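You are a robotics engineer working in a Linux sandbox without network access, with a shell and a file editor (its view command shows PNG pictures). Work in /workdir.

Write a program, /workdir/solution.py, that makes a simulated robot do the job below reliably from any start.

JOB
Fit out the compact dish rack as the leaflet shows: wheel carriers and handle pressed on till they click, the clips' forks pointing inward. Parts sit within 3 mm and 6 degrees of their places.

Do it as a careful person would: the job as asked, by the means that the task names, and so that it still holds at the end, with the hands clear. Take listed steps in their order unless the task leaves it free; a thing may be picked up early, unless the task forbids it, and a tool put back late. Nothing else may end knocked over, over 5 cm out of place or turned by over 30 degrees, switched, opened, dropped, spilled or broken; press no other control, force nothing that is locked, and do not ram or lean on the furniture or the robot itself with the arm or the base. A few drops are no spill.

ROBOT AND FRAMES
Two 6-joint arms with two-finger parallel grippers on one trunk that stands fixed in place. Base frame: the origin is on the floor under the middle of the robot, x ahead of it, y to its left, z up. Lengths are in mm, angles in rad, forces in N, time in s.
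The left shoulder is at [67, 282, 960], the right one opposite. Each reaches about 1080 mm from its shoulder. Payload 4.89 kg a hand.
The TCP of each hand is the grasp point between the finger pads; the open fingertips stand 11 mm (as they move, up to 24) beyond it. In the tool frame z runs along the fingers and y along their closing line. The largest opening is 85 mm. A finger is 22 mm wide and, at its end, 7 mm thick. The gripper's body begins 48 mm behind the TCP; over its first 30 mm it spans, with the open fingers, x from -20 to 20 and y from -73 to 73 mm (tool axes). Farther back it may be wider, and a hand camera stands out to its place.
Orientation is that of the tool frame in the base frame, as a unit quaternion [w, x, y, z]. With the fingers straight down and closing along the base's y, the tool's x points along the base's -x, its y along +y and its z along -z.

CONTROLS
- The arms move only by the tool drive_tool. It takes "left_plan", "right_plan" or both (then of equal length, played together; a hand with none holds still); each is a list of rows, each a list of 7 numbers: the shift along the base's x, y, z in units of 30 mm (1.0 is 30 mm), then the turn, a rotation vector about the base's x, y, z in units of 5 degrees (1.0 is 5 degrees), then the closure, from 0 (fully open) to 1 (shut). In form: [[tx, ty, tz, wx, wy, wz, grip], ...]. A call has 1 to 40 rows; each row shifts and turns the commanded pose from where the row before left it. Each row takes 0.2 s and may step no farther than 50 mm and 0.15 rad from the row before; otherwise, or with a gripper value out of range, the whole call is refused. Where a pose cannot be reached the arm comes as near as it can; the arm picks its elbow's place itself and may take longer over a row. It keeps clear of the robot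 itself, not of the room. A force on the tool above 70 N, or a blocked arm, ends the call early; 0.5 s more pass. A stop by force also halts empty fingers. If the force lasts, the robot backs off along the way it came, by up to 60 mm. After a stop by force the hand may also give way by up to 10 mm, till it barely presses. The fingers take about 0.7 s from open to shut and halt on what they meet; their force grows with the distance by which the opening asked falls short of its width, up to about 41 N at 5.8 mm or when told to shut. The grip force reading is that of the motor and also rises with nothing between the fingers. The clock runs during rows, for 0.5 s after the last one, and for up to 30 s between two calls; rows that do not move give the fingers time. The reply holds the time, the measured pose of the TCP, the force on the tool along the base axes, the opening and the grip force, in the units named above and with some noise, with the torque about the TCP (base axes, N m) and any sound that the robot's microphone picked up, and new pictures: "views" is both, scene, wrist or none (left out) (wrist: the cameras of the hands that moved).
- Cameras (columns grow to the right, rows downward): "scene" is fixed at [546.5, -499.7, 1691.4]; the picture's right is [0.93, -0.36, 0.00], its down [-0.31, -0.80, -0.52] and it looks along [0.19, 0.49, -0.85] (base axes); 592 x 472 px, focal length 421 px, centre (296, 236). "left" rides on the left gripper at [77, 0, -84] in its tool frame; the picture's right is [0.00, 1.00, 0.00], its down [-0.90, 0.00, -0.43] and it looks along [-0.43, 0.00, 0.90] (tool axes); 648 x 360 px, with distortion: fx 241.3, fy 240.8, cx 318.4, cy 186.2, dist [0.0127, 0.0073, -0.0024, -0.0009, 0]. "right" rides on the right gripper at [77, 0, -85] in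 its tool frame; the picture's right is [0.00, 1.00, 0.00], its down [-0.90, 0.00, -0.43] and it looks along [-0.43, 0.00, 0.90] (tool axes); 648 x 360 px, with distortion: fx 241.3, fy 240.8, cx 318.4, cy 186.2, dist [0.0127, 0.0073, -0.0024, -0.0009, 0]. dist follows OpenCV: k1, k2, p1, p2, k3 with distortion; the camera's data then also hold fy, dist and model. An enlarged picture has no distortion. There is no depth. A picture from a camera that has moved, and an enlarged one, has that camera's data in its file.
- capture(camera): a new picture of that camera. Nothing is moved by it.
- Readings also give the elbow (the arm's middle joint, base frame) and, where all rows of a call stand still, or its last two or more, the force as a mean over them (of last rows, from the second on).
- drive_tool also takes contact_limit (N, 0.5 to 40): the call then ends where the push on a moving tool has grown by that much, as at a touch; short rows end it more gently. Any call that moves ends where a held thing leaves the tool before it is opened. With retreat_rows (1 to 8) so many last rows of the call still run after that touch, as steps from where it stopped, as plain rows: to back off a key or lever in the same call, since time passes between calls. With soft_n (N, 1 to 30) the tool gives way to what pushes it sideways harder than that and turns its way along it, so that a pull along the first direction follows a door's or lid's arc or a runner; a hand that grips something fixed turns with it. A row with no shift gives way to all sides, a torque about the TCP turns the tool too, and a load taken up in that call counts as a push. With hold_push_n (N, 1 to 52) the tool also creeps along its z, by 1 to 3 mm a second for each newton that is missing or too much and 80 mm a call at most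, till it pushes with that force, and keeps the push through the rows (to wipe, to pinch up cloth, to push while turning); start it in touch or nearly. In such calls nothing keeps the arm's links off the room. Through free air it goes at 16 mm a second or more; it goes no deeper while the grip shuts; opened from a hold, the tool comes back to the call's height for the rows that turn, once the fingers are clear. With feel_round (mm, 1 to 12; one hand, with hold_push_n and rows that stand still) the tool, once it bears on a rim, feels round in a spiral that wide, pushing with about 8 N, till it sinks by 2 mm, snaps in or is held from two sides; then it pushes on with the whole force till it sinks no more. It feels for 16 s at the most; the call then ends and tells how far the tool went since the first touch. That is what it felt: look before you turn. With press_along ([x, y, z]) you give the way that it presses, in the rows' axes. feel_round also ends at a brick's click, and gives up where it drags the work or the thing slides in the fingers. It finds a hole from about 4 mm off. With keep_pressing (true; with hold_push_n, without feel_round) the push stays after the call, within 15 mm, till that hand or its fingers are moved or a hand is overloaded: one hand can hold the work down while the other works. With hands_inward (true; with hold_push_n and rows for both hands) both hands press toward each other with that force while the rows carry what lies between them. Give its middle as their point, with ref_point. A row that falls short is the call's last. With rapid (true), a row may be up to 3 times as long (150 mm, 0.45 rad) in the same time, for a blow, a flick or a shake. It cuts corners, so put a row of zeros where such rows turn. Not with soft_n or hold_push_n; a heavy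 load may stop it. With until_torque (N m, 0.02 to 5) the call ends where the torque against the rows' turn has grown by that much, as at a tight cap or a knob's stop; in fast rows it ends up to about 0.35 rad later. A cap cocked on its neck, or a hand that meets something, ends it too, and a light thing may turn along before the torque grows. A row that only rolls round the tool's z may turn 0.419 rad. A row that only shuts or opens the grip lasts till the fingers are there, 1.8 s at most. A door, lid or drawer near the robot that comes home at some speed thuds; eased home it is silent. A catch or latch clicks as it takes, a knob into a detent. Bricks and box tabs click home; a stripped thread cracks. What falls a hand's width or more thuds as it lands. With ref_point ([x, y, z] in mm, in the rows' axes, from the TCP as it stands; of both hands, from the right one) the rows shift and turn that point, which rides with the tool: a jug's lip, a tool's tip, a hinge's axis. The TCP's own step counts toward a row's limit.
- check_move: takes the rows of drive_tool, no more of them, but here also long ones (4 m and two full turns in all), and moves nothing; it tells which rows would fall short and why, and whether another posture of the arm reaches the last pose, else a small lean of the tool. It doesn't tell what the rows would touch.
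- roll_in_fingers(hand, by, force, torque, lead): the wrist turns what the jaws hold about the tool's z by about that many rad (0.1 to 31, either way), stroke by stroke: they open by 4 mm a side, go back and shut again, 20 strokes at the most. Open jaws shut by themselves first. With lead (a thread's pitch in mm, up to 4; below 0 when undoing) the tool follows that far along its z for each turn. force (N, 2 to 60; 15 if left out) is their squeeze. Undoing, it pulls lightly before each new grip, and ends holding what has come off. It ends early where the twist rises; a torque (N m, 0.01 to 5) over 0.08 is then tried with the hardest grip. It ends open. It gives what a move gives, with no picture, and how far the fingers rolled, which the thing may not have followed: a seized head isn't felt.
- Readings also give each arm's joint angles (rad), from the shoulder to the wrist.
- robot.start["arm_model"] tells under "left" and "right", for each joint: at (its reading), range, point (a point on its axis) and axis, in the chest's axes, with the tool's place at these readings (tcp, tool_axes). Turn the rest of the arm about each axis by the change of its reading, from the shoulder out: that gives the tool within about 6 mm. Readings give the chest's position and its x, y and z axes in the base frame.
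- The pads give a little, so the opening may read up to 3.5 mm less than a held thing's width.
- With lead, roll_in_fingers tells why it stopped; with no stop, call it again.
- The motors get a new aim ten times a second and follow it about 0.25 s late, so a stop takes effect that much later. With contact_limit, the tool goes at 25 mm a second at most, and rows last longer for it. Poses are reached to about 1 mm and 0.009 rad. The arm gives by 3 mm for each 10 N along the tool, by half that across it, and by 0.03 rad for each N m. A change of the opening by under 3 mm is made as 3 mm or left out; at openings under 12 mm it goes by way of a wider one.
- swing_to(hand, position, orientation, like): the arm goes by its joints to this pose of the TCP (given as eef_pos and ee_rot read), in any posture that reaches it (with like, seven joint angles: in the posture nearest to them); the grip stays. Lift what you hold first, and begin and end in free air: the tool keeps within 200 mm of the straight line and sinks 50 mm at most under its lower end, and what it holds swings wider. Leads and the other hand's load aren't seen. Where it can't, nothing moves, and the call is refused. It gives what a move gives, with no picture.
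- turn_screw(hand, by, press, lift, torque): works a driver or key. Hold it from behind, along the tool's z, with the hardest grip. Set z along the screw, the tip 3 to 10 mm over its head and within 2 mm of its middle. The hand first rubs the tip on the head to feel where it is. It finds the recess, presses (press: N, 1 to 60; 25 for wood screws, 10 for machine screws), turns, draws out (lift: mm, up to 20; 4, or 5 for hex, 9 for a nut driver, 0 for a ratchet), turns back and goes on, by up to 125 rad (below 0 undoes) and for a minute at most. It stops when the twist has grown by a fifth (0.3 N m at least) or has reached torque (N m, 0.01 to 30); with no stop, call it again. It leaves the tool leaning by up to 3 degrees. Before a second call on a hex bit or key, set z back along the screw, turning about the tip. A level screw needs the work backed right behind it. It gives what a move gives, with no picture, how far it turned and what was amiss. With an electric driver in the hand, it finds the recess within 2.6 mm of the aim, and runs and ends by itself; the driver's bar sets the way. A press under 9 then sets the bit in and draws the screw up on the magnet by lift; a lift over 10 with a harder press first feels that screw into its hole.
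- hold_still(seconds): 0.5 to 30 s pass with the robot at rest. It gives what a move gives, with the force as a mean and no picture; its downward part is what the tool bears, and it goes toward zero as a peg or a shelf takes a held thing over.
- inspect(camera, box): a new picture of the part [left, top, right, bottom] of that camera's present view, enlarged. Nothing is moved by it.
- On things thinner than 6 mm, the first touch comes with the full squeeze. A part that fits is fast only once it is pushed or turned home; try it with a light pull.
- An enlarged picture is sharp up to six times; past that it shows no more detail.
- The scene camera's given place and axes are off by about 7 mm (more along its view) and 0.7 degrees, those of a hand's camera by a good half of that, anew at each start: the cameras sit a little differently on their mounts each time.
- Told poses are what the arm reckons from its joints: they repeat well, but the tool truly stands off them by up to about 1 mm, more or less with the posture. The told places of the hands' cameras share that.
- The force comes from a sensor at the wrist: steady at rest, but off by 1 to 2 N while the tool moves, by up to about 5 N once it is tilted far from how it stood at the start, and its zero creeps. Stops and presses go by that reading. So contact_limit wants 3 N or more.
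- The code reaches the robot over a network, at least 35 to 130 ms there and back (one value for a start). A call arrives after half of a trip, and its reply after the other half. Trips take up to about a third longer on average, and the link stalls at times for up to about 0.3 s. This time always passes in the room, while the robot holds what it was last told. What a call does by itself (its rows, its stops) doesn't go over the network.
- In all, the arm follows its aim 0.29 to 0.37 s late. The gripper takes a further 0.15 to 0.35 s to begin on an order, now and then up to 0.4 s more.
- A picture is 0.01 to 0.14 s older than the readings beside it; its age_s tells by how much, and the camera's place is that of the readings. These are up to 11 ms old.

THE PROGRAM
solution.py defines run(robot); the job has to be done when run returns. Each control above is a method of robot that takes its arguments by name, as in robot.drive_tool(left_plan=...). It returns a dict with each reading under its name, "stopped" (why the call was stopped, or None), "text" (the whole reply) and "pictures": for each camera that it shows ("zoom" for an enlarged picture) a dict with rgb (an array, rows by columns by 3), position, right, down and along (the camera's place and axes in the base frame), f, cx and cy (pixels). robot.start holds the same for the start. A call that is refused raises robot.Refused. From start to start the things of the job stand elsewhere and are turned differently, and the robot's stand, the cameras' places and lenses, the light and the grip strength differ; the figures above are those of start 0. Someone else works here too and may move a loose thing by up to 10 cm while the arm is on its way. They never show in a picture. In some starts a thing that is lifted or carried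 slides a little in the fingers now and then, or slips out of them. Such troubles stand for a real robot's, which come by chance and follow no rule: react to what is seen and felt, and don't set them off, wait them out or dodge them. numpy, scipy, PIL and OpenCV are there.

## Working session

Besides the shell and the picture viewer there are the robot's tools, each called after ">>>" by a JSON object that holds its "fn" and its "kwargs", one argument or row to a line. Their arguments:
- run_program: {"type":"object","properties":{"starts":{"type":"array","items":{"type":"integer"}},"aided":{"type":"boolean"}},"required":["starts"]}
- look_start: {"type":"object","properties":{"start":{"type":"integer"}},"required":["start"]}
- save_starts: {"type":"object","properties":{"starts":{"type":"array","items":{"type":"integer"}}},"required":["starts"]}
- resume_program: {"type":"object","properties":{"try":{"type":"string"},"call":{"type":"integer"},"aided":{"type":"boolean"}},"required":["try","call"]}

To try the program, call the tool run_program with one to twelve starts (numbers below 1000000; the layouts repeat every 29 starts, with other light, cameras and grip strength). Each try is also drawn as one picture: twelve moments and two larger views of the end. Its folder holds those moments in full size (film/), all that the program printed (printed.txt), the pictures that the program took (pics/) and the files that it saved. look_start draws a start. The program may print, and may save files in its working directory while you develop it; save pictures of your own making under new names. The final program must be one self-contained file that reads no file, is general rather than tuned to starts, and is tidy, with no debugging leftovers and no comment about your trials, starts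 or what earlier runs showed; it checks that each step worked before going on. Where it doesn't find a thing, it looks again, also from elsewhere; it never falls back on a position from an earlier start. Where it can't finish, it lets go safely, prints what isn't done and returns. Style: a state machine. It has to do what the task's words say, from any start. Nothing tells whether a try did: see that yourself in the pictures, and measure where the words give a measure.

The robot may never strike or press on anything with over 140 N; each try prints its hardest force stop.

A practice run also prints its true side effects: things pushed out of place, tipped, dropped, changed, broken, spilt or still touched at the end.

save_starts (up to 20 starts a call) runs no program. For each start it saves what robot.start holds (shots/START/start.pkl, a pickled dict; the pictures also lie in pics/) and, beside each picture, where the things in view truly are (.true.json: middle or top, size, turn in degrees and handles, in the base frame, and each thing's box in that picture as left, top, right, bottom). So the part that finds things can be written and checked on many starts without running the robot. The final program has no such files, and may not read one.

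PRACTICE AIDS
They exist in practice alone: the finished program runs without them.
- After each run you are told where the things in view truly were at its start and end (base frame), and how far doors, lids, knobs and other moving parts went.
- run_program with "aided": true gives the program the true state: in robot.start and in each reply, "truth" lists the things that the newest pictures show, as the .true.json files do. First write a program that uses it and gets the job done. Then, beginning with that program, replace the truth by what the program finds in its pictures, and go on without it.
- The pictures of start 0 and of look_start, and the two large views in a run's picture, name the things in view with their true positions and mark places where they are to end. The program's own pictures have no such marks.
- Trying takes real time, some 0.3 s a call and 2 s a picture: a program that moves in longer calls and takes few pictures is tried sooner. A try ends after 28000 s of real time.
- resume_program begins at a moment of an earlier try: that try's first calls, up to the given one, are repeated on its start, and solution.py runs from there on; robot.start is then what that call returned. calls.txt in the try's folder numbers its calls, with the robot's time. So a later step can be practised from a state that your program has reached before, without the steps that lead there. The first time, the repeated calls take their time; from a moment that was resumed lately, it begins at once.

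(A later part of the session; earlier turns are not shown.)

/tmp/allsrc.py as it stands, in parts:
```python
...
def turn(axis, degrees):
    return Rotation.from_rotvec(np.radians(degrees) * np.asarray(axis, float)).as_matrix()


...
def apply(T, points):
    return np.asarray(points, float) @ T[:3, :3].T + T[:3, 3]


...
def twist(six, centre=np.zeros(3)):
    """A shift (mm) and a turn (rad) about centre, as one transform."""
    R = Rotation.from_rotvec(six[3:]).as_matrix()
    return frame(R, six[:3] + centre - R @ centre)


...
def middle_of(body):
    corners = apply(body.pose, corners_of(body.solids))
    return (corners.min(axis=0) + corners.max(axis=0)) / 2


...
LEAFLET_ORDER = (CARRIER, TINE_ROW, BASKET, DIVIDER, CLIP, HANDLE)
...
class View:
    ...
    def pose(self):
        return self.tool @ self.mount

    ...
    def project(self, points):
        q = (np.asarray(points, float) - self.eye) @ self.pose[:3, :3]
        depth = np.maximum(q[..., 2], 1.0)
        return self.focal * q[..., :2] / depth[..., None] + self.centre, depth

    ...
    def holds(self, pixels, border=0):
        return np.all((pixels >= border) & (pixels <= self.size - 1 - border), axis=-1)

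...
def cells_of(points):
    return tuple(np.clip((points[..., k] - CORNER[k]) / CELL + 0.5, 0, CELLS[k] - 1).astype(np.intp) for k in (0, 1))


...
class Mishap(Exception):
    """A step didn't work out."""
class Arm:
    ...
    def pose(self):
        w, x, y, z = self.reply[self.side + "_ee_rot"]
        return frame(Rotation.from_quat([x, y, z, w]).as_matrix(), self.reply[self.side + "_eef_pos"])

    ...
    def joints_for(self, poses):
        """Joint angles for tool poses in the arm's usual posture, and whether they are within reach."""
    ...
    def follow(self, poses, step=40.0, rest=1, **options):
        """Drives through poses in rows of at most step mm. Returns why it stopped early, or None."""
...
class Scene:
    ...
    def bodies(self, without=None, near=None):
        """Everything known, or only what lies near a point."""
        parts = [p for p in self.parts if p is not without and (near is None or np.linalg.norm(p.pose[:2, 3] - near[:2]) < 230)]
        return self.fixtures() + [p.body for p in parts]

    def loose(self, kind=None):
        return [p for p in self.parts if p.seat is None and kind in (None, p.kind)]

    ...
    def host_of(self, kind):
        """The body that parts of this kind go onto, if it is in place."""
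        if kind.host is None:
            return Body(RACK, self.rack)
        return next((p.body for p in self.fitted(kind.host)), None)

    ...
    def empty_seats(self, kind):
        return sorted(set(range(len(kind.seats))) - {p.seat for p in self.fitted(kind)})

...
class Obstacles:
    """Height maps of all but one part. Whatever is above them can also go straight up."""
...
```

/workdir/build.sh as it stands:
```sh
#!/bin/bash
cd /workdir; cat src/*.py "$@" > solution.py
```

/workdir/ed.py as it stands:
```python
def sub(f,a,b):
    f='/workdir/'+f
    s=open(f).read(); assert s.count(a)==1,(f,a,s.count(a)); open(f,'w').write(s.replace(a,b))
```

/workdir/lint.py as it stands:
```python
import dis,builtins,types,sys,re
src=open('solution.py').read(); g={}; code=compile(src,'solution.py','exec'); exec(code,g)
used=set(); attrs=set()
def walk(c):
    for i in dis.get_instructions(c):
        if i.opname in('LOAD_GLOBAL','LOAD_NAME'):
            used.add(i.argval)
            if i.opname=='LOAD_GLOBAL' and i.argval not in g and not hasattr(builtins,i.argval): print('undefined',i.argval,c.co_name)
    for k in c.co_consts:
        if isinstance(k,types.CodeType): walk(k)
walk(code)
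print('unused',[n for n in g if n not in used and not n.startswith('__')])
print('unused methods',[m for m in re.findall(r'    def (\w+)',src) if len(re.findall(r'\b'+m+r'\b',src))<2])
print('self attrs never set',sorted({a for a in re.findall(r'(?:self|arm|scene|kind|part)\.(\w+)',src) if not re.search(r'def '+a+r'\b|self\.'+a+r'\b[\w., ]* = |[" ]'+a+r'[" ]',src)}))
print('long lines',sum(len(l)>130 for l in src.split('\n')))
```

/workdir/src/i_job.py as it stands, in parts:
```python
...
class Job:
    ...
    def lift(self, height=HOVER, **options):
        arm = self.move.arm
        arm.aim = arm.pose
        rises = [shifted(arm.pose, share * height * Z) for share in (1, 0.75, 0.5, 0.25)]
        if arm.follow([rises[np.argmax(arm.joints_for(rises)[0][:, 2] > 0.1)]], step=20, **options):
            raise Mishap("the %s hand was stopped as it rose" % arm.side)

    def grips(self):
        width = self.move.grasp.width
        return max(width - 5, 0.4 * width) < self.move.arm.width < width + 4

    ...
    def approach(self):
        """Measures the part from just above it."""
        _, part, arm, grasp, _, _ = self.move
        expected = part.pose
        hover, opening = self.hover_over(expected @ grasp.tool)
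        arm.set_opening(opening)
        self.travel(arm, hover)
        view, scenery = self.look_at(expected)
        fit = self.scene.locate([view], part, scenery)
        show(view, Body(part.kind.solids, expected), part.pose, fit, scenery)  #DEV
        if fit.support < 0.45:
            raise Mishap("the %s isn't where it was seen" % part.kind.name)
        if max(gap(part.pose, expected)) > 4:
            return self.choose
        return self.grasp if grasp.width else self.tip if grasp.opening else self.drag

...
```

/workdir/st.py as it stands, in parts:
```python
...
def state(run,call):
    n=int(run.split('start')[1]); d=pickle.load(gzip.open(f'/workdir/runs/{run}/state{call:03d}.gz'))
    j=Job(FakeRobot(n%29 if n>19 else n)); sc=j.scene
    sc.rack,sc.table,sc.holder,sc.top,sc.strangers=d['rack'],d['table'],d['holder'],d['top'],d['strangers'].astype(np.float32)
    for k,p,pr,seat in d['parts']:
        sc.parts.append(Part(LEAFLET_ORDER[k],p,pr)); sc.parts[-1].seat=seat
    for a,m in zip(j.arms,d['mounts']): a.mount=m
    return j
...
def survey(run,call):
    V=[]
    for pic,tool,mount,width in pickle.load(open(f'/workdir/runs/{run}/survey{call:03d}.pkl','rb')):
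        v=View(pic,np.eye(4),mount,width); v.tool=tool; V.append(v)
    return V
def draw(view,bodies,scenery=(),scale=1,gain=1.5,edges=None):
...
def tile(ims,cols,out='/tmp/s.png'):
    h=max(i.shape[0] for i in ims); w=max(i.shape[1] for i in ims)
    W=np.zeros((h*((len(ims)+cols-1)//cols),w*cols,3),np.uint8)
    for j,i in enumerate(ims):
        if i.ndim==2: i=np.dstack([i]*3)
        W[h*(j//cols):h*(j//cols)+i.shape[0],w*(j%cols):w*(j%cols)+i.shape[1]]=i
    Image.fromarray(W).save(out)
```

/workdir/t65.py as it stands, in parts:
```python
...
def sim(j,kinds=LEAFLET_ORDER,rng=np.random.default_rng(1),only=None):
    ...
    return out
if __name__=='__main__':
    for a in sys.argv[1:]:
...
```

```bash
cd /workdir && export OMP_NUM_THREADS=1 && python3 - <<'E'
from ed import sub
sub('src/i_job.py','''        if fit.support < 0.45:
            raise Mishap("the %s isn't where it was seen" % part.kind.name)''','''        if fit.support < (0.45 if part.propped else 0.6):
            raise Mishap("the %s isn't where it was seen" % part.kind.name)''')
sub('src/i_job.py','''        if arm.follow([rises[np.argmax(arm.joints_for(rises)[0][:, 2] > 0.1)]], step=20, **options):
            raise Mishap(''','''        stopped = arm.follow([rises[np.argmax(arm.joints_for(rises)[0][:, 2] > 0.1)]], step=20, **options)
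        if self.held is not None and not self.grips():
            raise Mishap("the %s slipped out" % self.move.part.kind.name)
        if stopped:
            raise Mishap(''')
E
cat > t68.py <<'E'
"""monte carlo: one part displaced; args seed seconds"""
from t65 import *
first={}
for f in sorted(glob.glob('runs/02[357]_*/state024.gz')):
    r=f.split('/')[1]; first[int(r.split('start')[1])%29]=r
def case(seed):
    rng=np.random.default_rng(seed); L=sorted(first)[rng.integers(len(first))]; j=state(first[L],24); sc=j.scene
    kind=LEAFLET_ORDER[rng.choice([0,0,0,1,2,4,4,5,5])]
    if not sc.loose(kind): return None
    part=sc.loose(kind)[rng.integers(len(sc.loose(kind)))]
    for k in LEAFLET_ORDER[:LEAFLET_ORDER.index(kind)+1]:
        for p,s in zip([p for p in sc.loose(k) if p is not part],rng.permutation(sc.empty_seats(k))): p.pose,p.seat,p.propped=sc.host_of(k).pose@k.seats[s],int(s),False
    O=Obstacles(sc,part)
    for _ in range(200):
        P=twist(np.r_[turn(Z,rng.uniform(0,360))@X*rng.uniform(50,100),0,0,rng.uniform(-.6,.6)],middle_of(part.body))@part.pose
        if O.room[cells_of(apply(P,kind.points))].min()>6: part.pose=P; return L,j,kind,part
if __name__=='__main__':
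    t0=time.time(); seed=int(sys.argv[1])
    while time.time()-t0<float(sys.argv[2]):
        seed+=1; c=case(seed)
        if c:
            L,j,kind,part=c; t=time.time(); m=middle_of(part.body)[:2].round()
            try: out=sim(j,[kind],np.random.default_rng(seed))
            except Exception as e: import traceback; out=['EXC '+traceback.format_exc()[-300:]]
            print(seed,'L%d'%L,kind.name[:5],m,out or '','%.0fs'%(time.time()-t),flush=True)
E
nohup python3 t68.py 1000 1500 > /tmp/mc1.txt 2>&1 &
nohup python3 t68.py 2000 1500 > /tmp/mc2.txt 2>&1 &
sleep 570; cat /tmp/mc?.txt | wc -l
```

```text
87
```

```bash
sleep 575; cat /tmp/mc?.txt | wc -l
```

```text
156
```

```bash
sleep 420; cat /tmp/mc?.txt | wc -l; cat /tmp/mc?.txt | grep -c DRAG; cat /tmp/mc?.txt | grep -E "STUCK|EXC|RESCUE|DRAG.*DRAG.*DRAG" | cut -c1-330
```

```text
179
7
```

```bash
cd /workdir; cat mkinject.py; cat inject.py | head -8; grep -h -B1 "slipped out\|as it rose" runs/02[357]_*/log.txt | grep -o "stopped in row [0-9]*\|as it rose\|the [a-z ]* slipped" | paste -sd' ' | cut -c1-900
```

```text
"""python3 mkinject.py "{start: {(kind, nth carry): share of the way}}" -> inject.py"""
import sys,pickle
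plan=eval(sys.argv[1]); P={}
for s,p in plan.items():
    st=pickle.load(open(f'shots/{s}/start.pkl','rb'))
    P[tuple(round(float(v)) for v in st['left_eef_pos'])]=p
open('inject.py','w').write('''

PLANS = %r
_drive = Job.drive; CARRIES = {}
def drive(self, arm, goal):
    key = min(PLANS, key=lambda k: np.abs(np.subtract(k, self.robot.start['left_eef_pos'])).sum())
    if self.held is not None and arm is self.move.arm:
        name = self.move.part.kind.name
        CARRIES[name] = CARRIES.get(name, 0) + 1
        share = PLANS[key].get((name, CARRIES[name]))
        if share is not None:
            width = round(arm.width)
            points = np.concatenate([hand_points(width, width), apply(self.held, self.move.part.kind.points)])
            arm.aim = arm.pose
            poses = route(arm, Obstacles(self.scene, self.move.part), goal, points)
            way = np.r_[0, np.cumsum([gap(a, b)[0] for a, b in zip(poses, poses[1:])])]
            arm.follow(poses[:max(1, np.searchsorted(way, share * way[-1] + 1e-6))])
            arm.set_opening(width + 14); arm.follow([], rest=4); arm.set_opening(0)
            log('INJECTED DROP', name, (arm.pose @ self.held)[:3, 3])
            if not self.grips():
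                self.move.part.pose = arm.pose @ self.held
                raise Mishap("the %%s slipped out" %% name)
    return _drive(self, arm, goal)
Job.drive = drive
LIMIT = 4200
''' % P)


PLANS = {(656, 375, 1105): {('clip', 2): 1.0}, (620, 357, 1093): {('divider', 1): 0.35, ('handle', 1): 0.75}, (542, 144, 1103): {('basket', 1): 0.1, ('tine row', 2): 0.7}, (642, 374, 1060): {('wheel carrier', 4): 0.5, ('tine row', 3): 0.75, ('divider', 2): 0.9}, (649, 243, 1034): {('tine row', 4): 0.6, ('handle', 2): 0.5}, (659, 442, 1044): {('wheel carrier', 1): 0.5, ('tine row', 3): 1.0, ('divider', 3): 0.75}}
_drive = Job.drive; CARRIES = {}
def drive(self, arm, goal):
    key = min(PLANS, key=lambda k: np.abs(np.subtract(k, self.robot.start['left_eef_pos'])).sum())
    if self.held is not None and arm is self.move.arm:
        name = self.move.part.kind.name
as it rose as it rose the tine row slipped the tine row slipped as it rose as it rose stopped in row 10 the tine row slipped stopped in row 10 the wheel carrier slipped stopped in row 19 the tine row slipped as it rose the tine row slipped the tine row slipped as it rose
```

```bash
cd /workdir && python3 mkinject.py "{20:{('wheel carrier',2):.6,('tine row',1):.8},21:{('tine row',5):.8,('divider',1):.8},22:{('basket',1):.6,('clip',1):.8},23:{('divider',3):.6,('handle',2):.8},24:{('tine row',3):.6,('clip',2):.7},25:{('basket',1):.85,('divider',2):1.0},26:{('wheel carrier',3):.9,('handle',1):.6},28:{('tine row',2):.5,('divider',2):.5},3:{('wheel carrier',4):.5,('tine row',3):.75,('divider',2):.9},14:{('divider',1):.35,('handle',1):.75},7:{('basket',1):.4,('clip',1):.5},9:{('tine row',4):.9,('handle',1):1.0}}" && ./build.sh devtail.py inject.py && python3 lint.py; rm -rf old/src_028; cp -r src old/src_028
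```

```text
unused ['run']
unused methods ['__getattr__']
self attrs never set []
long lines 10
```

>>> {"fn": "run_program", "kwargs": {
  "starts": [3,7,9,14,20,21,22,23,24,25,26,28],
  "aided": true
}}

```text
start 3: the program ran to its end; ended at 2274 s after 847 calls; force stops 0; side effects: none; picture: runs/028_start3/film.png
truly, at the start (base frame, mm): tine row middle [697.0, 457.0, 772.0], turned 1.0 degrees; tine row middle [759.0, 460.0, 772.0], turned -2.0 degrees; tine row middle [812.0, 470.0, 772.0], turned -6.0 degrees; tine row middle [865.0, 453.0, 772.0], turned 2.0 degrees; tine row middle [993.0, 405.0, 772.0], turned -88.0 degrees; narrow cutlery basket middle [842.0, -268.0, 777.0], turned -93.0 degrees; basket divider middle [885.0, -92.0, 791.0], turned 0.0 degrees; basket divider middle [885.0, -132.0, 791.0], turned 0.0 degrees; basket divider middle [885.0, -169.0, 791.0], turned 0.0 degrees; stem glass clip middle [649.0, -206.0, 749.0], turned -90.0 degrees; stem glass clip middle [689.0, -278.0, 749.0], turned 178.0 degrees; wheel carrier middle [632.0, -123.0, 750.0], turned 135.0 degrees; wheel carrier middle [975.0, -134.0, 750.0], turned 13.0 degrees; wheel carrier middle [737.0, -146.0, 763.0], turned 13.0 degrees; wheel carrier middle [802.0, -126.0, 763.0], turned -5.0 degrees; rack handle middle [627.0, 484.0, 749.0], turned -68.0 degrees
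truly, at the end (base frame, mm): tine row middle [776.0, 266.0, 800.0], turned 90.0 degrees; tine row middle [775.0, 145.0, 800.0], turned 90.0 degrees; tine row middle [775.0, 185.0, 800.0], turned -90.0 degrees; tine row middle [775.0, 105.0, 800.0], turned 90.0 degrees; tine row middle [775.0, 226.0, 800.0], turned -90.0 degrees; narrow cutlery basket middle [774.0, 34.0, 805.0], turned -90.0 degrees; basket divider middle [822.0, 33.0, 818.0], turned 90.0 degrees; basket divider middle [727.0, 34.0, 818.0], turned -90.0 degrees; basket divider middle [774.0, 34.0, 818.0], turned -90.0 degrees; stem glass clip middle [873.0, 165.0, 853.0], turned -90.0 degrees; stem glass clip middle [874.0, 246.0, 852.0], turned -90.0 degrees; wheel carrier middle [712.0, 325.0, 779.0], turned 90.0 degrees; wheel carrier middle [840.0, 325.0, 779.0], turned -90.0 degrees; wheel carrier middle [839.0, -37.0, 779.0], turned 91.0 degrees; wheel carrier middle [711.0, -37.0, 779.0], turned -90.0 degrees; rack handle middle [657.0, 144.0, 856.0], turned -90.0 degrees
Trouble: the wheel carrier slipped out
Trouble: the tine row slipped out
Trouble: the divider slipped out
Trouble: something is in the way of setting down the divider
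Trouble: something is in the way of setting down the divider
Trouble: the left hand didn't get where it should
Trouble: the fingers missed the divider
The rack is fitted out.

start 7: the simulator could not run this start; take another

start 9: the program ran to its end; ended at 1923 s after 701 calls; force stops 0; side effects: dish handle on the floor; picture: runs/028_start9/film.png
truly, at the start (base frame, mm): tine row middle [699.0, 268.0, 772.0], turned -5.0 degrees; tine row middle [752.0, 248.0, 772.0], turned 3.0 degrees; tine row middle [810.0, 274.0, 772.0], turned 0.0 degrees; tine row middle [884.0, 251.0, 772.0], turned 0.0 degrees; tine row middle [1057.0, 323.0, 772.0], turned 156.0 degrees; narrow cutlery basket middle [913.0, -464.0, 777.0], turned -90.0 degrees; basket divider middle [960.0, -308.0, 791.0], turned -6.0 degrees; basket divider middle [956.0, -348.0, 791.0], turned -6.0 degrees; basket divider middle [952.0, -385.0, 791.0], turned -6.0 degrees; stem glass clip middle [658.0, -456.0, 749.0], turned -58.0 degrees; stem glass clip middle [615.0, -216.0, 749.0], turned 160.0 degrees; wheel carrier middle [642.0, -318.0, 763.0], turned 12.0 degrees; wheel carrier middle [750.0, -454.0, 750.0], turned -164.0 degrees; wheel carrier middle [740.0, -315.0, 750.0], turned 18.0 degrees; wheel carrier middle [937.0, -180.0, 750.0], turned 6.0 degrees; rack handle middle [623.0, 237.0, 754.0], turned -81.0 degrees
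truly, at the end (base frame, mm): tine row middle [776.0, -94.0, 800.0], turned -90.0 degrees; tine row middle [775.0, -54.0, 800.0], turned 90.0 degrees; tine row middle [776.0, 26.0, 800.0], turned 90.0 degrees; tine row middle [776.0, -14.0, 800.0], turned 90.0 degrees; tine row middle [776.0, 66.0, 800.0], turned -90.0 degrees; narrow cutlery basket middle [776.0, -167.0, 805.0], turned -90.0 degrees; basket divider middle [823.0, -167.0, 818.0], turned -90.0 degrees; basket divider middle [729.0, -166.0, 818.0], turned -90.0 degrees; basket divider middle [776.0, -167.0, 818.0], turned -90.0 degrees; stem glass clip middle [874.0, -34.0, 853.0], turned -89.0 degrees; stem glass clip middle [874.0, 46.0, 853.0], turned -90.0 degrees; wheel carrier middle [712.0, -237.0, 780.0], turned 90.0 degrees; wheel carrier middle [840.0, 125.0, 779.0], turned -90.0 degrees; wheel carrier middle [840.0, -237.0, 779.0], turned -90.0 degrees; wheel carrier middle [712.0, 125.0, 780.0], turned -90.0 degrees; rack handle middle [642.0, 203.0, 9.0], turned 27.0 degrees
Trouble: the wheel carrier isn't where it was seen
Trouble: the wheel carrier slipped out
Trouble: the tine row slipped out
Trouble: the tine row slipped out
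Trouble: the handle slipped out
Trouble: the handle slipped out
Not done: 1 x handle

start 14: the program ran to its end; ended at 1566 s after 619 calls; force stops 0; side effects: none; picture: runs/028_start14/film.png
truly, at the start (base frame, mm): tine row middle [698.0, 382.0, 772.0], turned -1.0 degrees; tine row middle [763.0, 355.0, 772.0], turned 3.0 degrees; tine row middle [809.0, 357.0, 772.0], turned 0.0 degrees; tine row middle [855.0, 368.0, 772.0], turned -4.0 degrees; tine row middle [915.0, 355.0, 772.0], turned 0.0 degrees; narrow cutlery basket middle [904.0, -357.0, 777.0], turned -83.0 degrees; basket divider middle [886.0, -198.0, 791.0], turned -12.0 degrees; basket divider middle [878.0, -237.0, 791.0], turned -12.0 degrees; basket divider middle [870.0, -273.0, 791.0], turned -12.0 degrees; stem glass clip middle [948.0, -113.0, 749.0], turned -2.0 degrees; stem glass clip middle [771.0, -360.0, 749.0], turned 157.0 degrees; wheel carrier middle [624.0, -230.0, 763.0], turned -2.0 degrees; wheel carrier middle [700.0, -261.0, 750.0], turned 177.0 degrees; wheel carrier middle [763.0, -212.0, 763.0], turned 4.0 degrees; wheel carrier middle [803.0, -233.0, 763.0], turned -1.0 degrees; rack handle middle [637.0, 334.0, 749.0], turned -93.0 degrees
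truly, at the end (base frame, mm): tine row middle [776.0, 6.0, 800.0], turned 90.0 degrees; tine row middle [775.0, 47.0, 800.0], turned 90.0 degrees; tine row middle [776.0, 167.0, 800.0], turned 89.0 degrees; tine row middle [775.0, 126.0, 800.0], turned -90.0 degrees; tine row middle [776.0, 87.0, 800.0], turned 90.0 degrees; narrow cutlery basket middle [775.0, -65.0, 805.0], turned -90.0 degrees; basket divider middle [728.0, -65.0, 818.0], turned 90.0 degrees; basket divider middle [774.0, -65.0, 818.0], turned 90.0 degrees; basket divider middle [822.0, -64.0, 818.0], turned -89.0 degrees; stem glass clip middle [874.0, 146.0, 853.0], turned -90.0 degrees; stem glass clip middle [874.0, 66.0, 853.0], turned -90.0 degrees; wheel carrier middle [712.0, 226.0, 779.0], turned 90.0 degrees; wheel carrier middle [840.0, 226.0, 779.0], turned -90.0 degrees; wheel carrier middle [839.0, -136.0, 779.0], turned 91.0 degrees; wheel carrier middle [711.0, -136.0, 780.0], turned 90.0 degrees; rack handle middle [658.0, 45.0, 856.0], turned -91.0 degrees
Trouble: the divider slipped out
Trouble: the fingers missed the divider
Trouble: the fingers missed the clip
Trouble: the handle slipped out
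The rack is fitted out.

start 20: the program ran to its end; ended at 1720 s after 695 calls; force stops 1, the hardest at 70 N; side effects: none; picture: runs/028_start20/film.png
truly, at the start (base frame, mm): tine row middle [684.0, 325.0, 772.0], turned -1.0 degrees; tine row middle [740.0, 294.0, 772.0], turned 178.0 degrees; tine row middle [802.0, 320.0, 772.0], turned -1.0 degrees; tine row middle [855.0, 313.0, 772.0], turned -7.0 degrees; tine row middle [974.0, 115.0, 772.0], turned -168.0 degrees; narrow cutlery basket middle [842.0, -413.0, 777.0], turned -91.0 degrees; basket divider middle [906.0, -252.0, 791.0], turned -8.0 degrees; basket divider middle [900.0, -292.0, 791.0], turned -8.0 degrees; basket divider middle [895.0, -328.0, 791.0], turned -8.0 degrees; stem glass clip middle [758.0, -300.0, 749.0], turned -177.0 degrees; stem glass clip middle [600.0, -389.0, 749.0], turned 175.0 degrees; wheel carrier middle [594.0, -126.0, 750.0], turned 179.0 degrees; wheel carrier middle [672.0, -278.0, 750.0], turned 166.0 degrees; wheel carrier middle [680.0, -420.0, 750.0], turned 126.0 degrees; wheel carrier middle [979.0, -105.0, 750.0], turned -136.0 degrees; rack handle middle [638.0, 299.0, 754.0], turned -84.0 degrees
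truly, at the end (base frame, mm): tine row middle [774.0, -4.0, 800.0], turned 90.0 degrees; tine row middle [775.0, 117.0, 800.0], turned -90.0 degrees; tine row middle [774.0, -44.0, 800.0], turned 90.0 degrees; tine row middle [774.0, 37.0, 800.0], turned -90.0 degrees; tine row middle [775.0, 76.0, 800.0], turned -90.0 degrees; narrow cutlery basket middle [775.0, -114.0, 805.0], turned -90.0 degrees; basket divider middle [823.0, -114.0, 818.0], turned -90.0 degrees; basket divider middle [728.0, -114.0, 818.0], turned -90.0 degrees; basket divider middle [775.0, -114.0, 818.0], turned -90.0 degrees; stem glass clip middle [873.0, 16.0, 853.0], turned -90.0 degrees; stem glass clip middle [873.0, 96.0, 853.0], turned -90.0 degrees; wheel carrier middle [710.0, -186.0, 779.0], turned -89.0 degrees; wheel carrier middle [711.0, 176.0, 779.0], turned 90.0 degrees; wheel carrier middle [839.0, 175.0, 779.0], turned -91.0 degrees; wheel carrier middle [838.0, -187.0, 779.0], turned -90.0 degrees; rack handle middle [657.0, -5.0, 856.0], turned -90.0 degrees
Trouble: the fingers missed the wheel carrier
Trouble: the wheel carrier slipped out
Trouble: the tine row slipped out
The rack is fitted out.

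start 21: the program ran to its end; ended at 1809 s after 718 calls; force stops 0; side effects: none; picture: runs/028_start21/film.png
truly, at the start (base frame, mm): tine row middle [696.0, 382.0, 772.0], turned -9.0 degrees; tine row middle [753.0, 353.0, 772.0], turned -1.0 degrees; tine row middle [847.0, 365.0, 772.0], turned -20.0 degrees; tine row middle [955.0, 102.0, 772.0], turned 177.0 degrees; tine row middle [1043.0, 392.0, 772.0], turned -59.0 degrees; narrow cutlery basket middle [839.0, -377.0, 777.0], turned -90.0 degrees; basket divider middle [869.0, -190.0, 791.0], turned -3.0 degrees; basket divider middle [867.0, -230.0, 791.0], turned -3.0 degrees; basket divider middle [865.0, -267.0, 791.0], turned -3.0 degrees; stem glass clip middle [680.0, -354.0, 749.0], turned -103.0 degrees; stem glass clip middle [608.0, -170.0, 749.0], turned 165.0 degrees; wheel carrier middle [675.0, -248.0, 750.0], turned -175.0 degrees; wheel carrier middle [958.0, -231.0, 750.0], turned -165.0 degrees; wheel carrier middle [754.0, -246.0, 763.0], turned 18.0 degrees; wheel carrier middle [984.0, -105.0, 750.0], turned 139.0 degrees; rack handle middle [621.0, 359.0, 749.0], turned -117.0 degrees
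truly, at the end (base frame, mm): tine row middle [775.0, 46.0, 800.0], turned -90.0 degrees; tine row middle [775.0, 86.0, 800.0], turned 90.0 degrees; tine row middle [775.0, 6.0, 800.0], turned -90.0 degrees; tine row middle [775.0, 166.0, 800.0], turned -90.0 degrees; tine row middle [775.0, 126.0, 800.0], turned -90.0 degrees; narrow cutlery basket middle [774.0, -65.0, 805.0], turned -90.0 degrees; basket divider middle [727.0, -65.0, 818.0], turned -90.0 degrees; basket divider middle [774.0, -66.0, 818.0], turned 90.0 degrees; basket divider middle [821.0, -66.0, 818.0], turned 90.0 degrees; stem glass clip middle [873.0, 65.0, 853.0], turned -90.0 degrees; stem glass clip middle [873.0, 145.0, 853.0], turned -90.0 degrees; wheel carrier middle [712.0, 225.0, 779.0], turned -90.0 degrees; wheel carrier middle [840.0, 225.0, 779.0], turned -90.0 degrees; wheel carrier middle [711.0, -137.0, 780.0], turned 89.0 degrees; wheel carrier middle [839.0, -137.0, 779.0], turned -90.0 degrees; rack handle middle [657.0, 44.0, 856.0], turned 90.0 degrees
Trouble: the tine row slipped out
Trouble: the divider slipped out
Trouble: the fingers missed the divider
The rack is fitted out.

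start 22: the program ran to its end; ended at 2383 s after 871 calls; force stops 0; side effects: none; picture: runs/028_start22/film.png
truly, at the start (base frame, mm): tine row middle [714.0, 273.0, 772.0], turned -20.0 degrees; tine row middle [802.0, 255.0, 772.0], turned 9.0 degrees; tine row middle [902.0, 250.0, 772.0], turned 5.0 degrees; tine row middle [1028.0, 114.0, 772.0], turned 158.0 degrees; tine row middle [1031.0, 242.0, 772.0], turned 93.0 degrees; narrow cutlery basket middle [954.0, -441.0, 777.0], turned -87.0 degrees; basket divider middle [935.0, -292.0, 791.0], turned 0.0 degrees; basket divider middle [935.0, -332.0, 791.0], turned 0.0 degrees; basket divider middle [935.0, -369.0, 791.0], turned 0.0 degrees; stem glass clip middle [795.0, -390.0, 749.0], turned 104.0 degrees; stem glass clip middle [773.0, -467.0, 749.0], turned -96.0 degrees; wheel carrier middle [716.0, -360.0, 763.0], turned -13.0 degrees; wheel carrier middle [819.0, -299.0, 750.0], turned -98.0 degrees; wheel carrier middle [1055.0, -295.0, 750.0], turned -14.0 degrees; wheel carrier middle [645.0, -285.0, 750.0], turned 175.0 degrees; rack handle middle [666.0, 112.0, 754.0], turned -91.0 degrees
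truly, at the end (base frame, mm): tine row middle [825.0, -14.0, 800.0], turned -90.0 degrees; tine row middle [825.0, -94.0, 800.0], turned -90.0 degrees; tine row middle [825.0, 26.0, 800.0], turned 90.0 degrees; tine row middle [826.0, 66.0, 800.0], turned 89.0 degrees; tine row middle [825.0, -54.0, 800.0], turned 90.0 degrees; narrow cutlery basket middle [825.0, -166.0, 805.0], turned 89.0 degrees; basket divider middle [778.0, -165.0, 818.0], turned -91.0 degrees; basket divider middle [825.0, -165.0, 818.0], turned -91.0 degrees; basket divider middle [873.0, -166.0, 818.0], turned -91.0 degrees; stem glass clip middle [923.0, -34.0, 853.0], turned -90.0 degrees; stem glass clip middle [923.0, 46.0, 853.0], turned -91.0 degrees; wheel carrier middle [888.0, -237.0, 779.0], turned -90.0 degrees; wheel carrier middle [760.0, -237.0, 780.0], turned -91.0 degrees; wheel carrier middle [762.0, 125.0, 779.0], turned -90.0 degrees; wheel carrier middle [890.0, 125.0, 779.0], turned -90.0 degrees; rack handle middle [707.0, -55.0, 856.0], turned 90.0 degrees
Trouble: the fingers missed the wheel carrier
Trouble: the basket slipped out
Trouble: the fingers met something above the basket
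Trouble: the fingers met something above the basket
Trouble: the basket isn't where it was seen
Trouble: the basket isn't where it was seen
Trouble: the basket isn't where it was seen
Trouble: the clip slipped out
The rack is fitted out.

start 23: the program ran to its end; ended at 1963 s after 727 calls; force stops 0; side effects: none; picture: runs/028_start23/film.png
truly, at the start (base frame, mm): tine row middle [680.0, 243.0, 772.0], turned 2.0 degrees; tine row middle [738.0, 271.0, 772.0], turned 8.0 degrees; tine row middle [819.0, 275.0, 772.0], turned 0.0 degrees; tine row middle [865.0, 253.0, 772.0], turned 2.0 degrees; tine row middle [979.0, 254.0, 772.0], turned -124.0 degrees; narrow cutlery basket middle [933.0, -441.0, 777.0], turned -91.0 degrees; basket divider middle [822.0, -290.0, 791.0], turned -3.0 degrees; basket divider middle [820.0, -330.0, 791.0], turned -3.0 degrees; basket divider middle [819.0, -367.0, 791.0], turned -3.0 degrees; stem glass clip middle [605.0, -171.0, 749.0], turned 165.0 degrees; stem glass clip middle [745.0, -472.0, 749.0], turned -148.0 degrees; wheel carrier middle [702.0, -323.0, 750.0], turned 161.0 degrees; wheel carrier middle [611.0, -322.0, 750.0], turned -179.0 degrees; wheel carrier middle [988.0, -312.0, 750.0], turned 25.0 degrees; wheel carrier middle [960.0, -122.0, 750.0], turned -168.0 degrees; rack handle middle [620.0, 170.0, 749.0], turned 92.0 degrees
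truly, at the end (base frame, mm): tine row middle [775.0, -53.0, 800.0], turned 90.0 degrees; tine row middle [776.0, -14.0, 800.0], turned 90.0 degrees; tine row middle [776.0, 26.0, 800.0], turned 90.0 degrees; tine row middle [775.0, -93.0, 800.0], turned 90.0 degrees; tine row middle [775.0, 67.0, 800.0], turned -90.0 degrees; narrow cutlery basket middle [775.0, -165.0, 805.0], turned -90.0 degrees; basket divider middle [822.0, -165.0, 818.0], turned -90.0 degrees; basket divider middle [821.0, -244.0, 753.0], turned 89.0 degrees; basket divider middle [775.0, -165.0, 818.0], turned -90.0 degrees; stem glass clip middle [605.0, -171.0, 749.0], turned 165.0 degrees; stem glass clip middle [745.0, -472.0, 749.0], turned -148.0 degrees; wheel carrier middle [712.0, 126.0, 780.0], turned 90.0 degrees; wheel carrier middle [711.0, -236.0, 779.0], turned -93.0 degrees; wheel carrier middle [839.0, -236.0, 779.0], turned -91.0 degrees; wheel carrier middle [840.0, 126.0, 779.0], turned -90.0 degrees; rack handle middle [620.0, 170.0, 749.0], turned 92.0 degrees
Trouble: the wheel carrier slipped out
Trouble: the wheel carrier slipped out
Trouble: the tine row slipped out
Trouble: the divider slipped out
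Not done: 1 x divider, 2 x clip, 1 x handle

start 24: the program ran to its end; ended at 1544 s after 598 calls; force stops 0; side effects: none; picture: runs/028_start24/film.png
truly, at the start (base frame, mm): tine row middle [705.0, 377.0, 772.0], turned -1.0 degrees; tine row middle [754.0, 361.0, 772.0], turned 6.0 degrees; tine row middle [821.0, 356.0, 772.0], turned -1.0 degrees; tine row middle [877.0, 361.0, 772.0], turned 0.0 degrees; tine row middle [1023.0, 378.0, 772.0], turned -131.0 degrees; narrow cutlery basket middle [854.0, -367.0, 777.0], turned -96.0 degrees; basket divider middle [885.0, -192.0, 791.0], turned 0.0 degrees; basket divider middle [885.0, -232.0, 791.0], turned 0.0 degrees; basket divider middle [885.0, -269.0, 791.0], turned 0.0 degrees; stem glass clip middle [672.0, -319.0, 749.0], turned -79.0 degrees; stem glass clip middle [644.0, -363.0, 749.0], turned -85.0 degrees; wheel carrier middle [639.0, -247.0, 750.0], turned 71.0 degrees; wheel carrier middle [606.0, -83.0, 750.0], turned -6.0 degrees; wheel carrier middle [760.0, -253.0, 750.0], turned -179.0 degrees; wheel carrier middle [814.0, -218.0, 763.0], turned 8.0 degrees; rack handle middle [645.0, 364.0, 754.0], turned -87.0 degrees
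truly, at the end (base frame, mm): tine row middle [775.0, 126.0, 800.0], turned 90.0 degrees; tine row middle [775.0, 46.0, 800.0], turned 90.0 degrees; tine row middle [775.0, 6.0, 800.0], turned 90.0 degrees; tine row middle [775.0, 86.0, 800.0], turned 90.0 degrees; tine row middle [774.0, 166.0, 800.0], turned -90.0 degrees; narrow cutlery basket middle [775.0, -66.0, 805.0], turned -90.0 degrees; basket divider middle [821.0, -66.0, 818.0], turned -90.0 degrees; basket divider middle [728.0, -66.0, 818.0], turned -90.0 degrees; basket divider middle [775.0, -66.0, 818.0], turned -90.0 degrees; stem glass clip middle [873.0, 147.0, 853.0], turned -90.0 degrees; stem glass clip middle [978.0, -121.0, 746.0], turned -160.0 degrees; wheel carrier middle [711.0, 225.0, 779.0], turned -90.0 degrees; wheel carrier middle [840.0, -136.0, 779.0], turned -90.0 degrees; wheel carrier middle [839.0, 226.0, 779.0], turned -90.0 degrees; wheel carrier middle [712.0, -137.0, 779.0], turned 90.0 degrees; rack handle middle [645.0, 364.0, 754.0], turned -87.0 degrees
Trouble: the tine row slipped out
Trouble: the clip slipped out
Not done: 1 x clip, 1 x handle

start 25: the simulator could not run this start; take another

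start 26: the program ran to its end; ended at 1875 s after 715 calls; force stops 0; side effects: dish handle on the floor; picture: runs/028_start26/film.png
truly, at the start (base frame, mm): tine row middle [747.0, 320.0, 772.0], turned 179.0 degrees; tine row middle [806.0, 311.0, 772.0], turned 2.0 degrees; tine row middle [870.0, 309.0, 772.0], turned 0.0 degrees; tine row middle [966.0, 318.0, 772.0], turned -5.0 degrees; tine row middle [1035.0, 109.0, 772.0], turned -173.0 degrees; narrow cutlery basket middle [973.0, -393.0, 777.0], turned -88.0 degrees; basket divider middle [935.0, -242.0, 791.0], turned 0.0 degrees; basket divider middle [935.0, -282.0, 791.0], turned 0.0 degrees; basket divider middle [935.0, -319.0, 791.0], turned 0.0 degrees; stem glass clip middle [858.0, -324.0, 749.0], turned 86.0 degrees; stem glass clip middle [649.0, -305.0, 749.0], turned -179.0 degrees; wheel carrier middle [694.0, -292.0, 750.0], turned 10.0 degrees; wheel carrier middle [752.0, -270.0, 763.0], turned 0.0 degrees; wheel carrier middle [795.0, -302.0, 750.0], turned 5.0 degrees; wheel carrier middle [1034.0, -231.0, 750.0], turned 174.0 degrees; rack handle middle [667.0, 214.0, 754.0], turned -91.0 degrees
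truly, at the end (base frame, mm): tine row middle [825.0, -3.0, 800.0], turned -90.0 degrees; tine row middle [825.0, 77.0, 800.0], turned 90.0 degrees; tine row middle [825.0, 37.0, 800.0], turned 90.0 degrees; tine row middle [825.0, -43.0, 800.0], turned -90.0 degrees; tine row middle [825.0, 117.0, 800.0], turned -90.0 degrees; narrow cutlery basket middle [825.0, -114.0, 805.0], turned -90.0 degrees; basket divider middle [872.0, -114.0, 818.0], turned 90.0 degrees; basket divider middle [825.0, -113.0, 818.0], turned 91.0 degrees; basket divider middle [778.0, -114.0, 818.0], turned 90.0 degrees; stem glass clip middle [923.0, 97.0, 853.0], turned -90.0 degrees; stem glass clip middle [923.0, 17.0, 853.0], turned -90.0 degrees; wheel carrier middle [761.0, 176.0, 779.0], turned -90.0 degrees; wheel carrier middle [762.0, -186.0, 779.0], turned 90.0 degrees; wheel carrier middle [890.0, -186.0, 780.0], turned -91.0 degrees; wheel carrier middle [889.0, 176.0, 779.0], turned -90.0 degrees; rack handle middle [156.0, 424.0, 14.0], turned 46.0 degrees
Trouble: the wheel carrier slipped out
Trouble: the fingers missed the basket
Trouble: the basket slipped out
Trouble: the handle slipped out
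Not done: 1 x handle

start 28: the program ran to its end; ended at 1686 s after 613 calls; force stops 0; side effects: none; picture: runs/028_start28/film.png
truly, at the start (base frame, mm): tine row middle [692.0, 290.0, 772.0], turned -177.0 degrees; tine row middle [751.0, 323.0, 772.0], turned -8.0 degrees; tine row middle [812.0, 300.0, 772.0], turned 1.0 degrees; tine row middle [862.0, 308.0, 772.0], turned 3.0 degrees; tine row middle [966.0, 345.0, 772.0], turned 144.0 degrees; narrow cutlery basket middle [806.0, -405.0, 777.0], turned -104.0 degrees; basket divider middle [842.0, -240.0, 791.0], turned -2.0 degrees; basket divider middle [841.0, -280.0, 791.0], turned -2.0 degrees; basket divider middle [839.0, -317.0, 791.0], turned -2.0 degrees; stem glass clip middle [965.0, -231.0, 749.0], turned -16.0 degrees; stem glass clip middle [639.0, -432.0, 749.0], turned 44.0 degrees; wheel carrier middle [630.0, -281.0, 763.0], turned 3.0 degrees; wheel carrier middle [690.0, -278.0, 763.0], turned 6.0 degrees; wheel carrier middle [753.0, -287.0, 763.0], turned -22.0 degrees; wheel carrier middle [970.0, -103.0, 750.0], turned 13.0 degrees; rack handle middle [633.0, 265.0, 754.0], turned -71.0 degrees
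truly, at the end (base frame, mm): tine row middle [776.0, 116.0, 800.0], turned 90.0 degrees; tine row middle [776.0, -44.0, 800.0], turned -90.0 degrees; tine row middle [775.0, 36.0, 800.0], turned 90.0 degrees; tine row middle [775.0, -4.0, 800.0], turned 90.0 degrees; tine row middle [775.0, 76.0, 800.0], turned 90.0 degrees; narrow cutlery basket middle [775.0, -115.0, 805.0], turned -90.0 degrees; basket divider middle [822.0, -114.0, 818.0], turned -91.0 degrees; basket divider middle [775.0, -115.0, 818.0], turned 89.0 degrees; basket divider middle [1081.0, -391.0, 765.0], turned -121.0 degrees; stem glass clip middle [965.0, -231.0, 749.0], turned -16.0 degrees; stem glass clip middle [639.0, -432.0, 749.0], turned 44.0 degrees; wheel carrier middle [711.0, -186.0, 780.0], turned 90.0 degrees; wheel carrier middle [712.0, 176.0, 779.0], turned 90.0 degrees; wheel carrier middle [839.0, -187.0, 779.0], turned -91.0 degrees; wheel carrier middle [840.0, 175.0, 779.0], turned -90.0 degrees; rack handle middle [633.0, 265.0, 754.0], turned -71.0 degrees
Trouble: the fingers missed the wheel carrier
Trouble: the tine row slipped out
Trouble: the tine row isn't where it was seen
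Trouble: the divider slipped out
Not done: 1 x divider, 2 x clip, 1 x handle
```

```bash
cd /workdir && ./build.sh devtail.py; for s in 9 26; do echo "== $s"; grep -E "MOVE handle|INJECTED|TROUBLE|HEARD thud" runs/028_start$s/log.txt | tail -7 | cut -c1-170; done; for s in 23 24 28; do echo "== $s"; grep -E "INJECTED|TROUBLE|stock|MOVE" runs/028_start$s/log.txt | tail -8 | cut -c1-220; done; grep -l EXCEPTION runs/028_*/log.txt
```

```text
== 9
[378] TROUBLE the tine row slipped out
[559] MOVE handle left r0(622,235) > S0 w18 tilt 0/0 cost 1.8
[567] TROUBLE the handle slipped out
[592] MOVE handle left r1(654,245) > r3(644,165) w28 tilt 45/45 cost 12.5
[606]     HEARD thud, thud None
[608] INJECTED DROP handle [644.9  165.77 831.21]
[608] TROUBLE the handle slipped out
== 26
[392] TROUBLE the fingers missed the basket
[440] TROUBLE the basket slipped out
[608] MOVE handle left r0(664,212) > S0 w18 tilt 0/0 cost 1.8
[619]     HEARD thud None
[620]     HEARD thud, thud None
[621] INJECTED DROP handle [700.25 108.71 889.27]
[621] TROUBLE the handle slipped out
== 23
[598] MOVE divider right r0(818,-366) > S1 w6 tilt 1/0 cost 0.8
[620] MOVE divider right r0(821,-328) > S2 w6 tilt 2/0 cost 0.4
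[633] INJECTED DROP divider [ 776.16 -236.23  886.35]
[633] TROUBLE the divider slipped out
[659] stock {} hand.r1(605,168)0.71 clip.r0(755,-488)0.68 clip.r0(600,-190)0.52 divi.r1^(862,-241)0.45
[681] stock {} hand.r1(605,168)0.72 clip.r0(600,-190)0.64 clip.r0(755,-488)0.57 divi.r1^(774,-241)0.71
[703] stock {} clip.r0(756,-488)0.76 clip.r0(600,-190)0.69 hand.r1(605,168)0.68 divi.r1^(774,-242)0.64
[725] stock {} hand.r1(605,168)0.69 divi.r1^(774,-241)0.68 clip.r0(755,-488)0.68 clip.r0(600,-190)0.52
== 24
[472] MOVE clip left r0(689,-313) > S1 w20 tilt 15/15 cost 3.8
[494] MOVE clip left r0(661,-359) > S0 w20 tilt 30/30 cost 4.8
[505] INJECTED DROP clip [844.88 -84.35 928.42]
[505] TROUBLE the clip slipped out
[530] stock {} hand.r0^(646,363)0.68 clip.r3^(970,-106)0.60
[552] stock {} clip.r3^(970,-105)0.67 hand.r0^(645,364)0.67
[574] stock {} clip.r3^(970,-106)0.64 hand.r0^(648,364)0.61
[596] stock {} hand.r0^(647,364)0.71 clip.r3^(970,-106)0.67
== 28
[452] TROUBLE the divider slipped out
[478] stock {'divider': 1} clip.r0(624,-417)0.81 clip.r0(969,-211)0.71 divi.r0^(840,-278)0.70 hand.r0(632,264)0.59
[500] stock {'divider': 1} hand.r0(632,263)0.74 divi.r0^(840,-277)0.73 clip.r0(969,-211)0.68 clip.r0(624,-416)0.66
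[522] stock {'divider': 1} hand.r0(632,263)0.74 clip.r0(624,-417)0.69 divi.r0^(840,-278)0.68 clip.r0(969,-211)0.67
[522] MOVE divider right r0(840,-278) > S1 w6 tilt 2/0 cost 0.4
[567] stock {'divider': 1} clip.r0(624,-417)0.88 clip.r0(969,-211)0.72 hand.r0(632,264)0.60
[589] stock {'divider': 1} hand.r0(632,263)0.75 clip.r0(969,-211)0.70 clip.r0(624,-416)0.65
[611] stock {'divider': 1} hand.r0(632,264)0.73 clip.r0(969,-211)0.68 clip.r0(624,-417)0.67
```

```bash
cd /workdir && export OMP_NUM_THREADS=1 && cat > t69.py <<'E'
from st import *
ims=[]
for a in sys.argv[1:]:
    run,call,P=a.split(':'); P=np.array(eval(P),float); V=survey(run,int(call))
    S=sorted(int(f[-6:-3]) for f in glob.glob(f'runs/{run}/state*.gz')); sc=state(run,min(s for s in S if s>=int(call))).scene
    near=[p.body for p in sc.loose() if np.linalg.norm(middle_of(p.body)-P)<60]
    for v in sorted([v for v in V if v.holds(v.project(P)[0],5)],key=lambda v:np.linalg.norm(v.eye-P))[:3]:
        px=v.project(P)[0]; im=np.pad(draw(v,near,sc.bodies(),2),((150,150),(200,200),(0,0))); x,y=(2*px).astype(int); ims.append(im[y:y+300,x:x+400])
    ims+=[np.zeros((300,400,3),np.uint8)]*(-len(ims)%3)
tile(ims,3)
E
python3 t69.py 028_start23:703:"(821,-244,753)" 028_start24:552:"(978,-121,746)" 028_start28:500:"(1081,-391,765)"
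```

```text
(no output)
```

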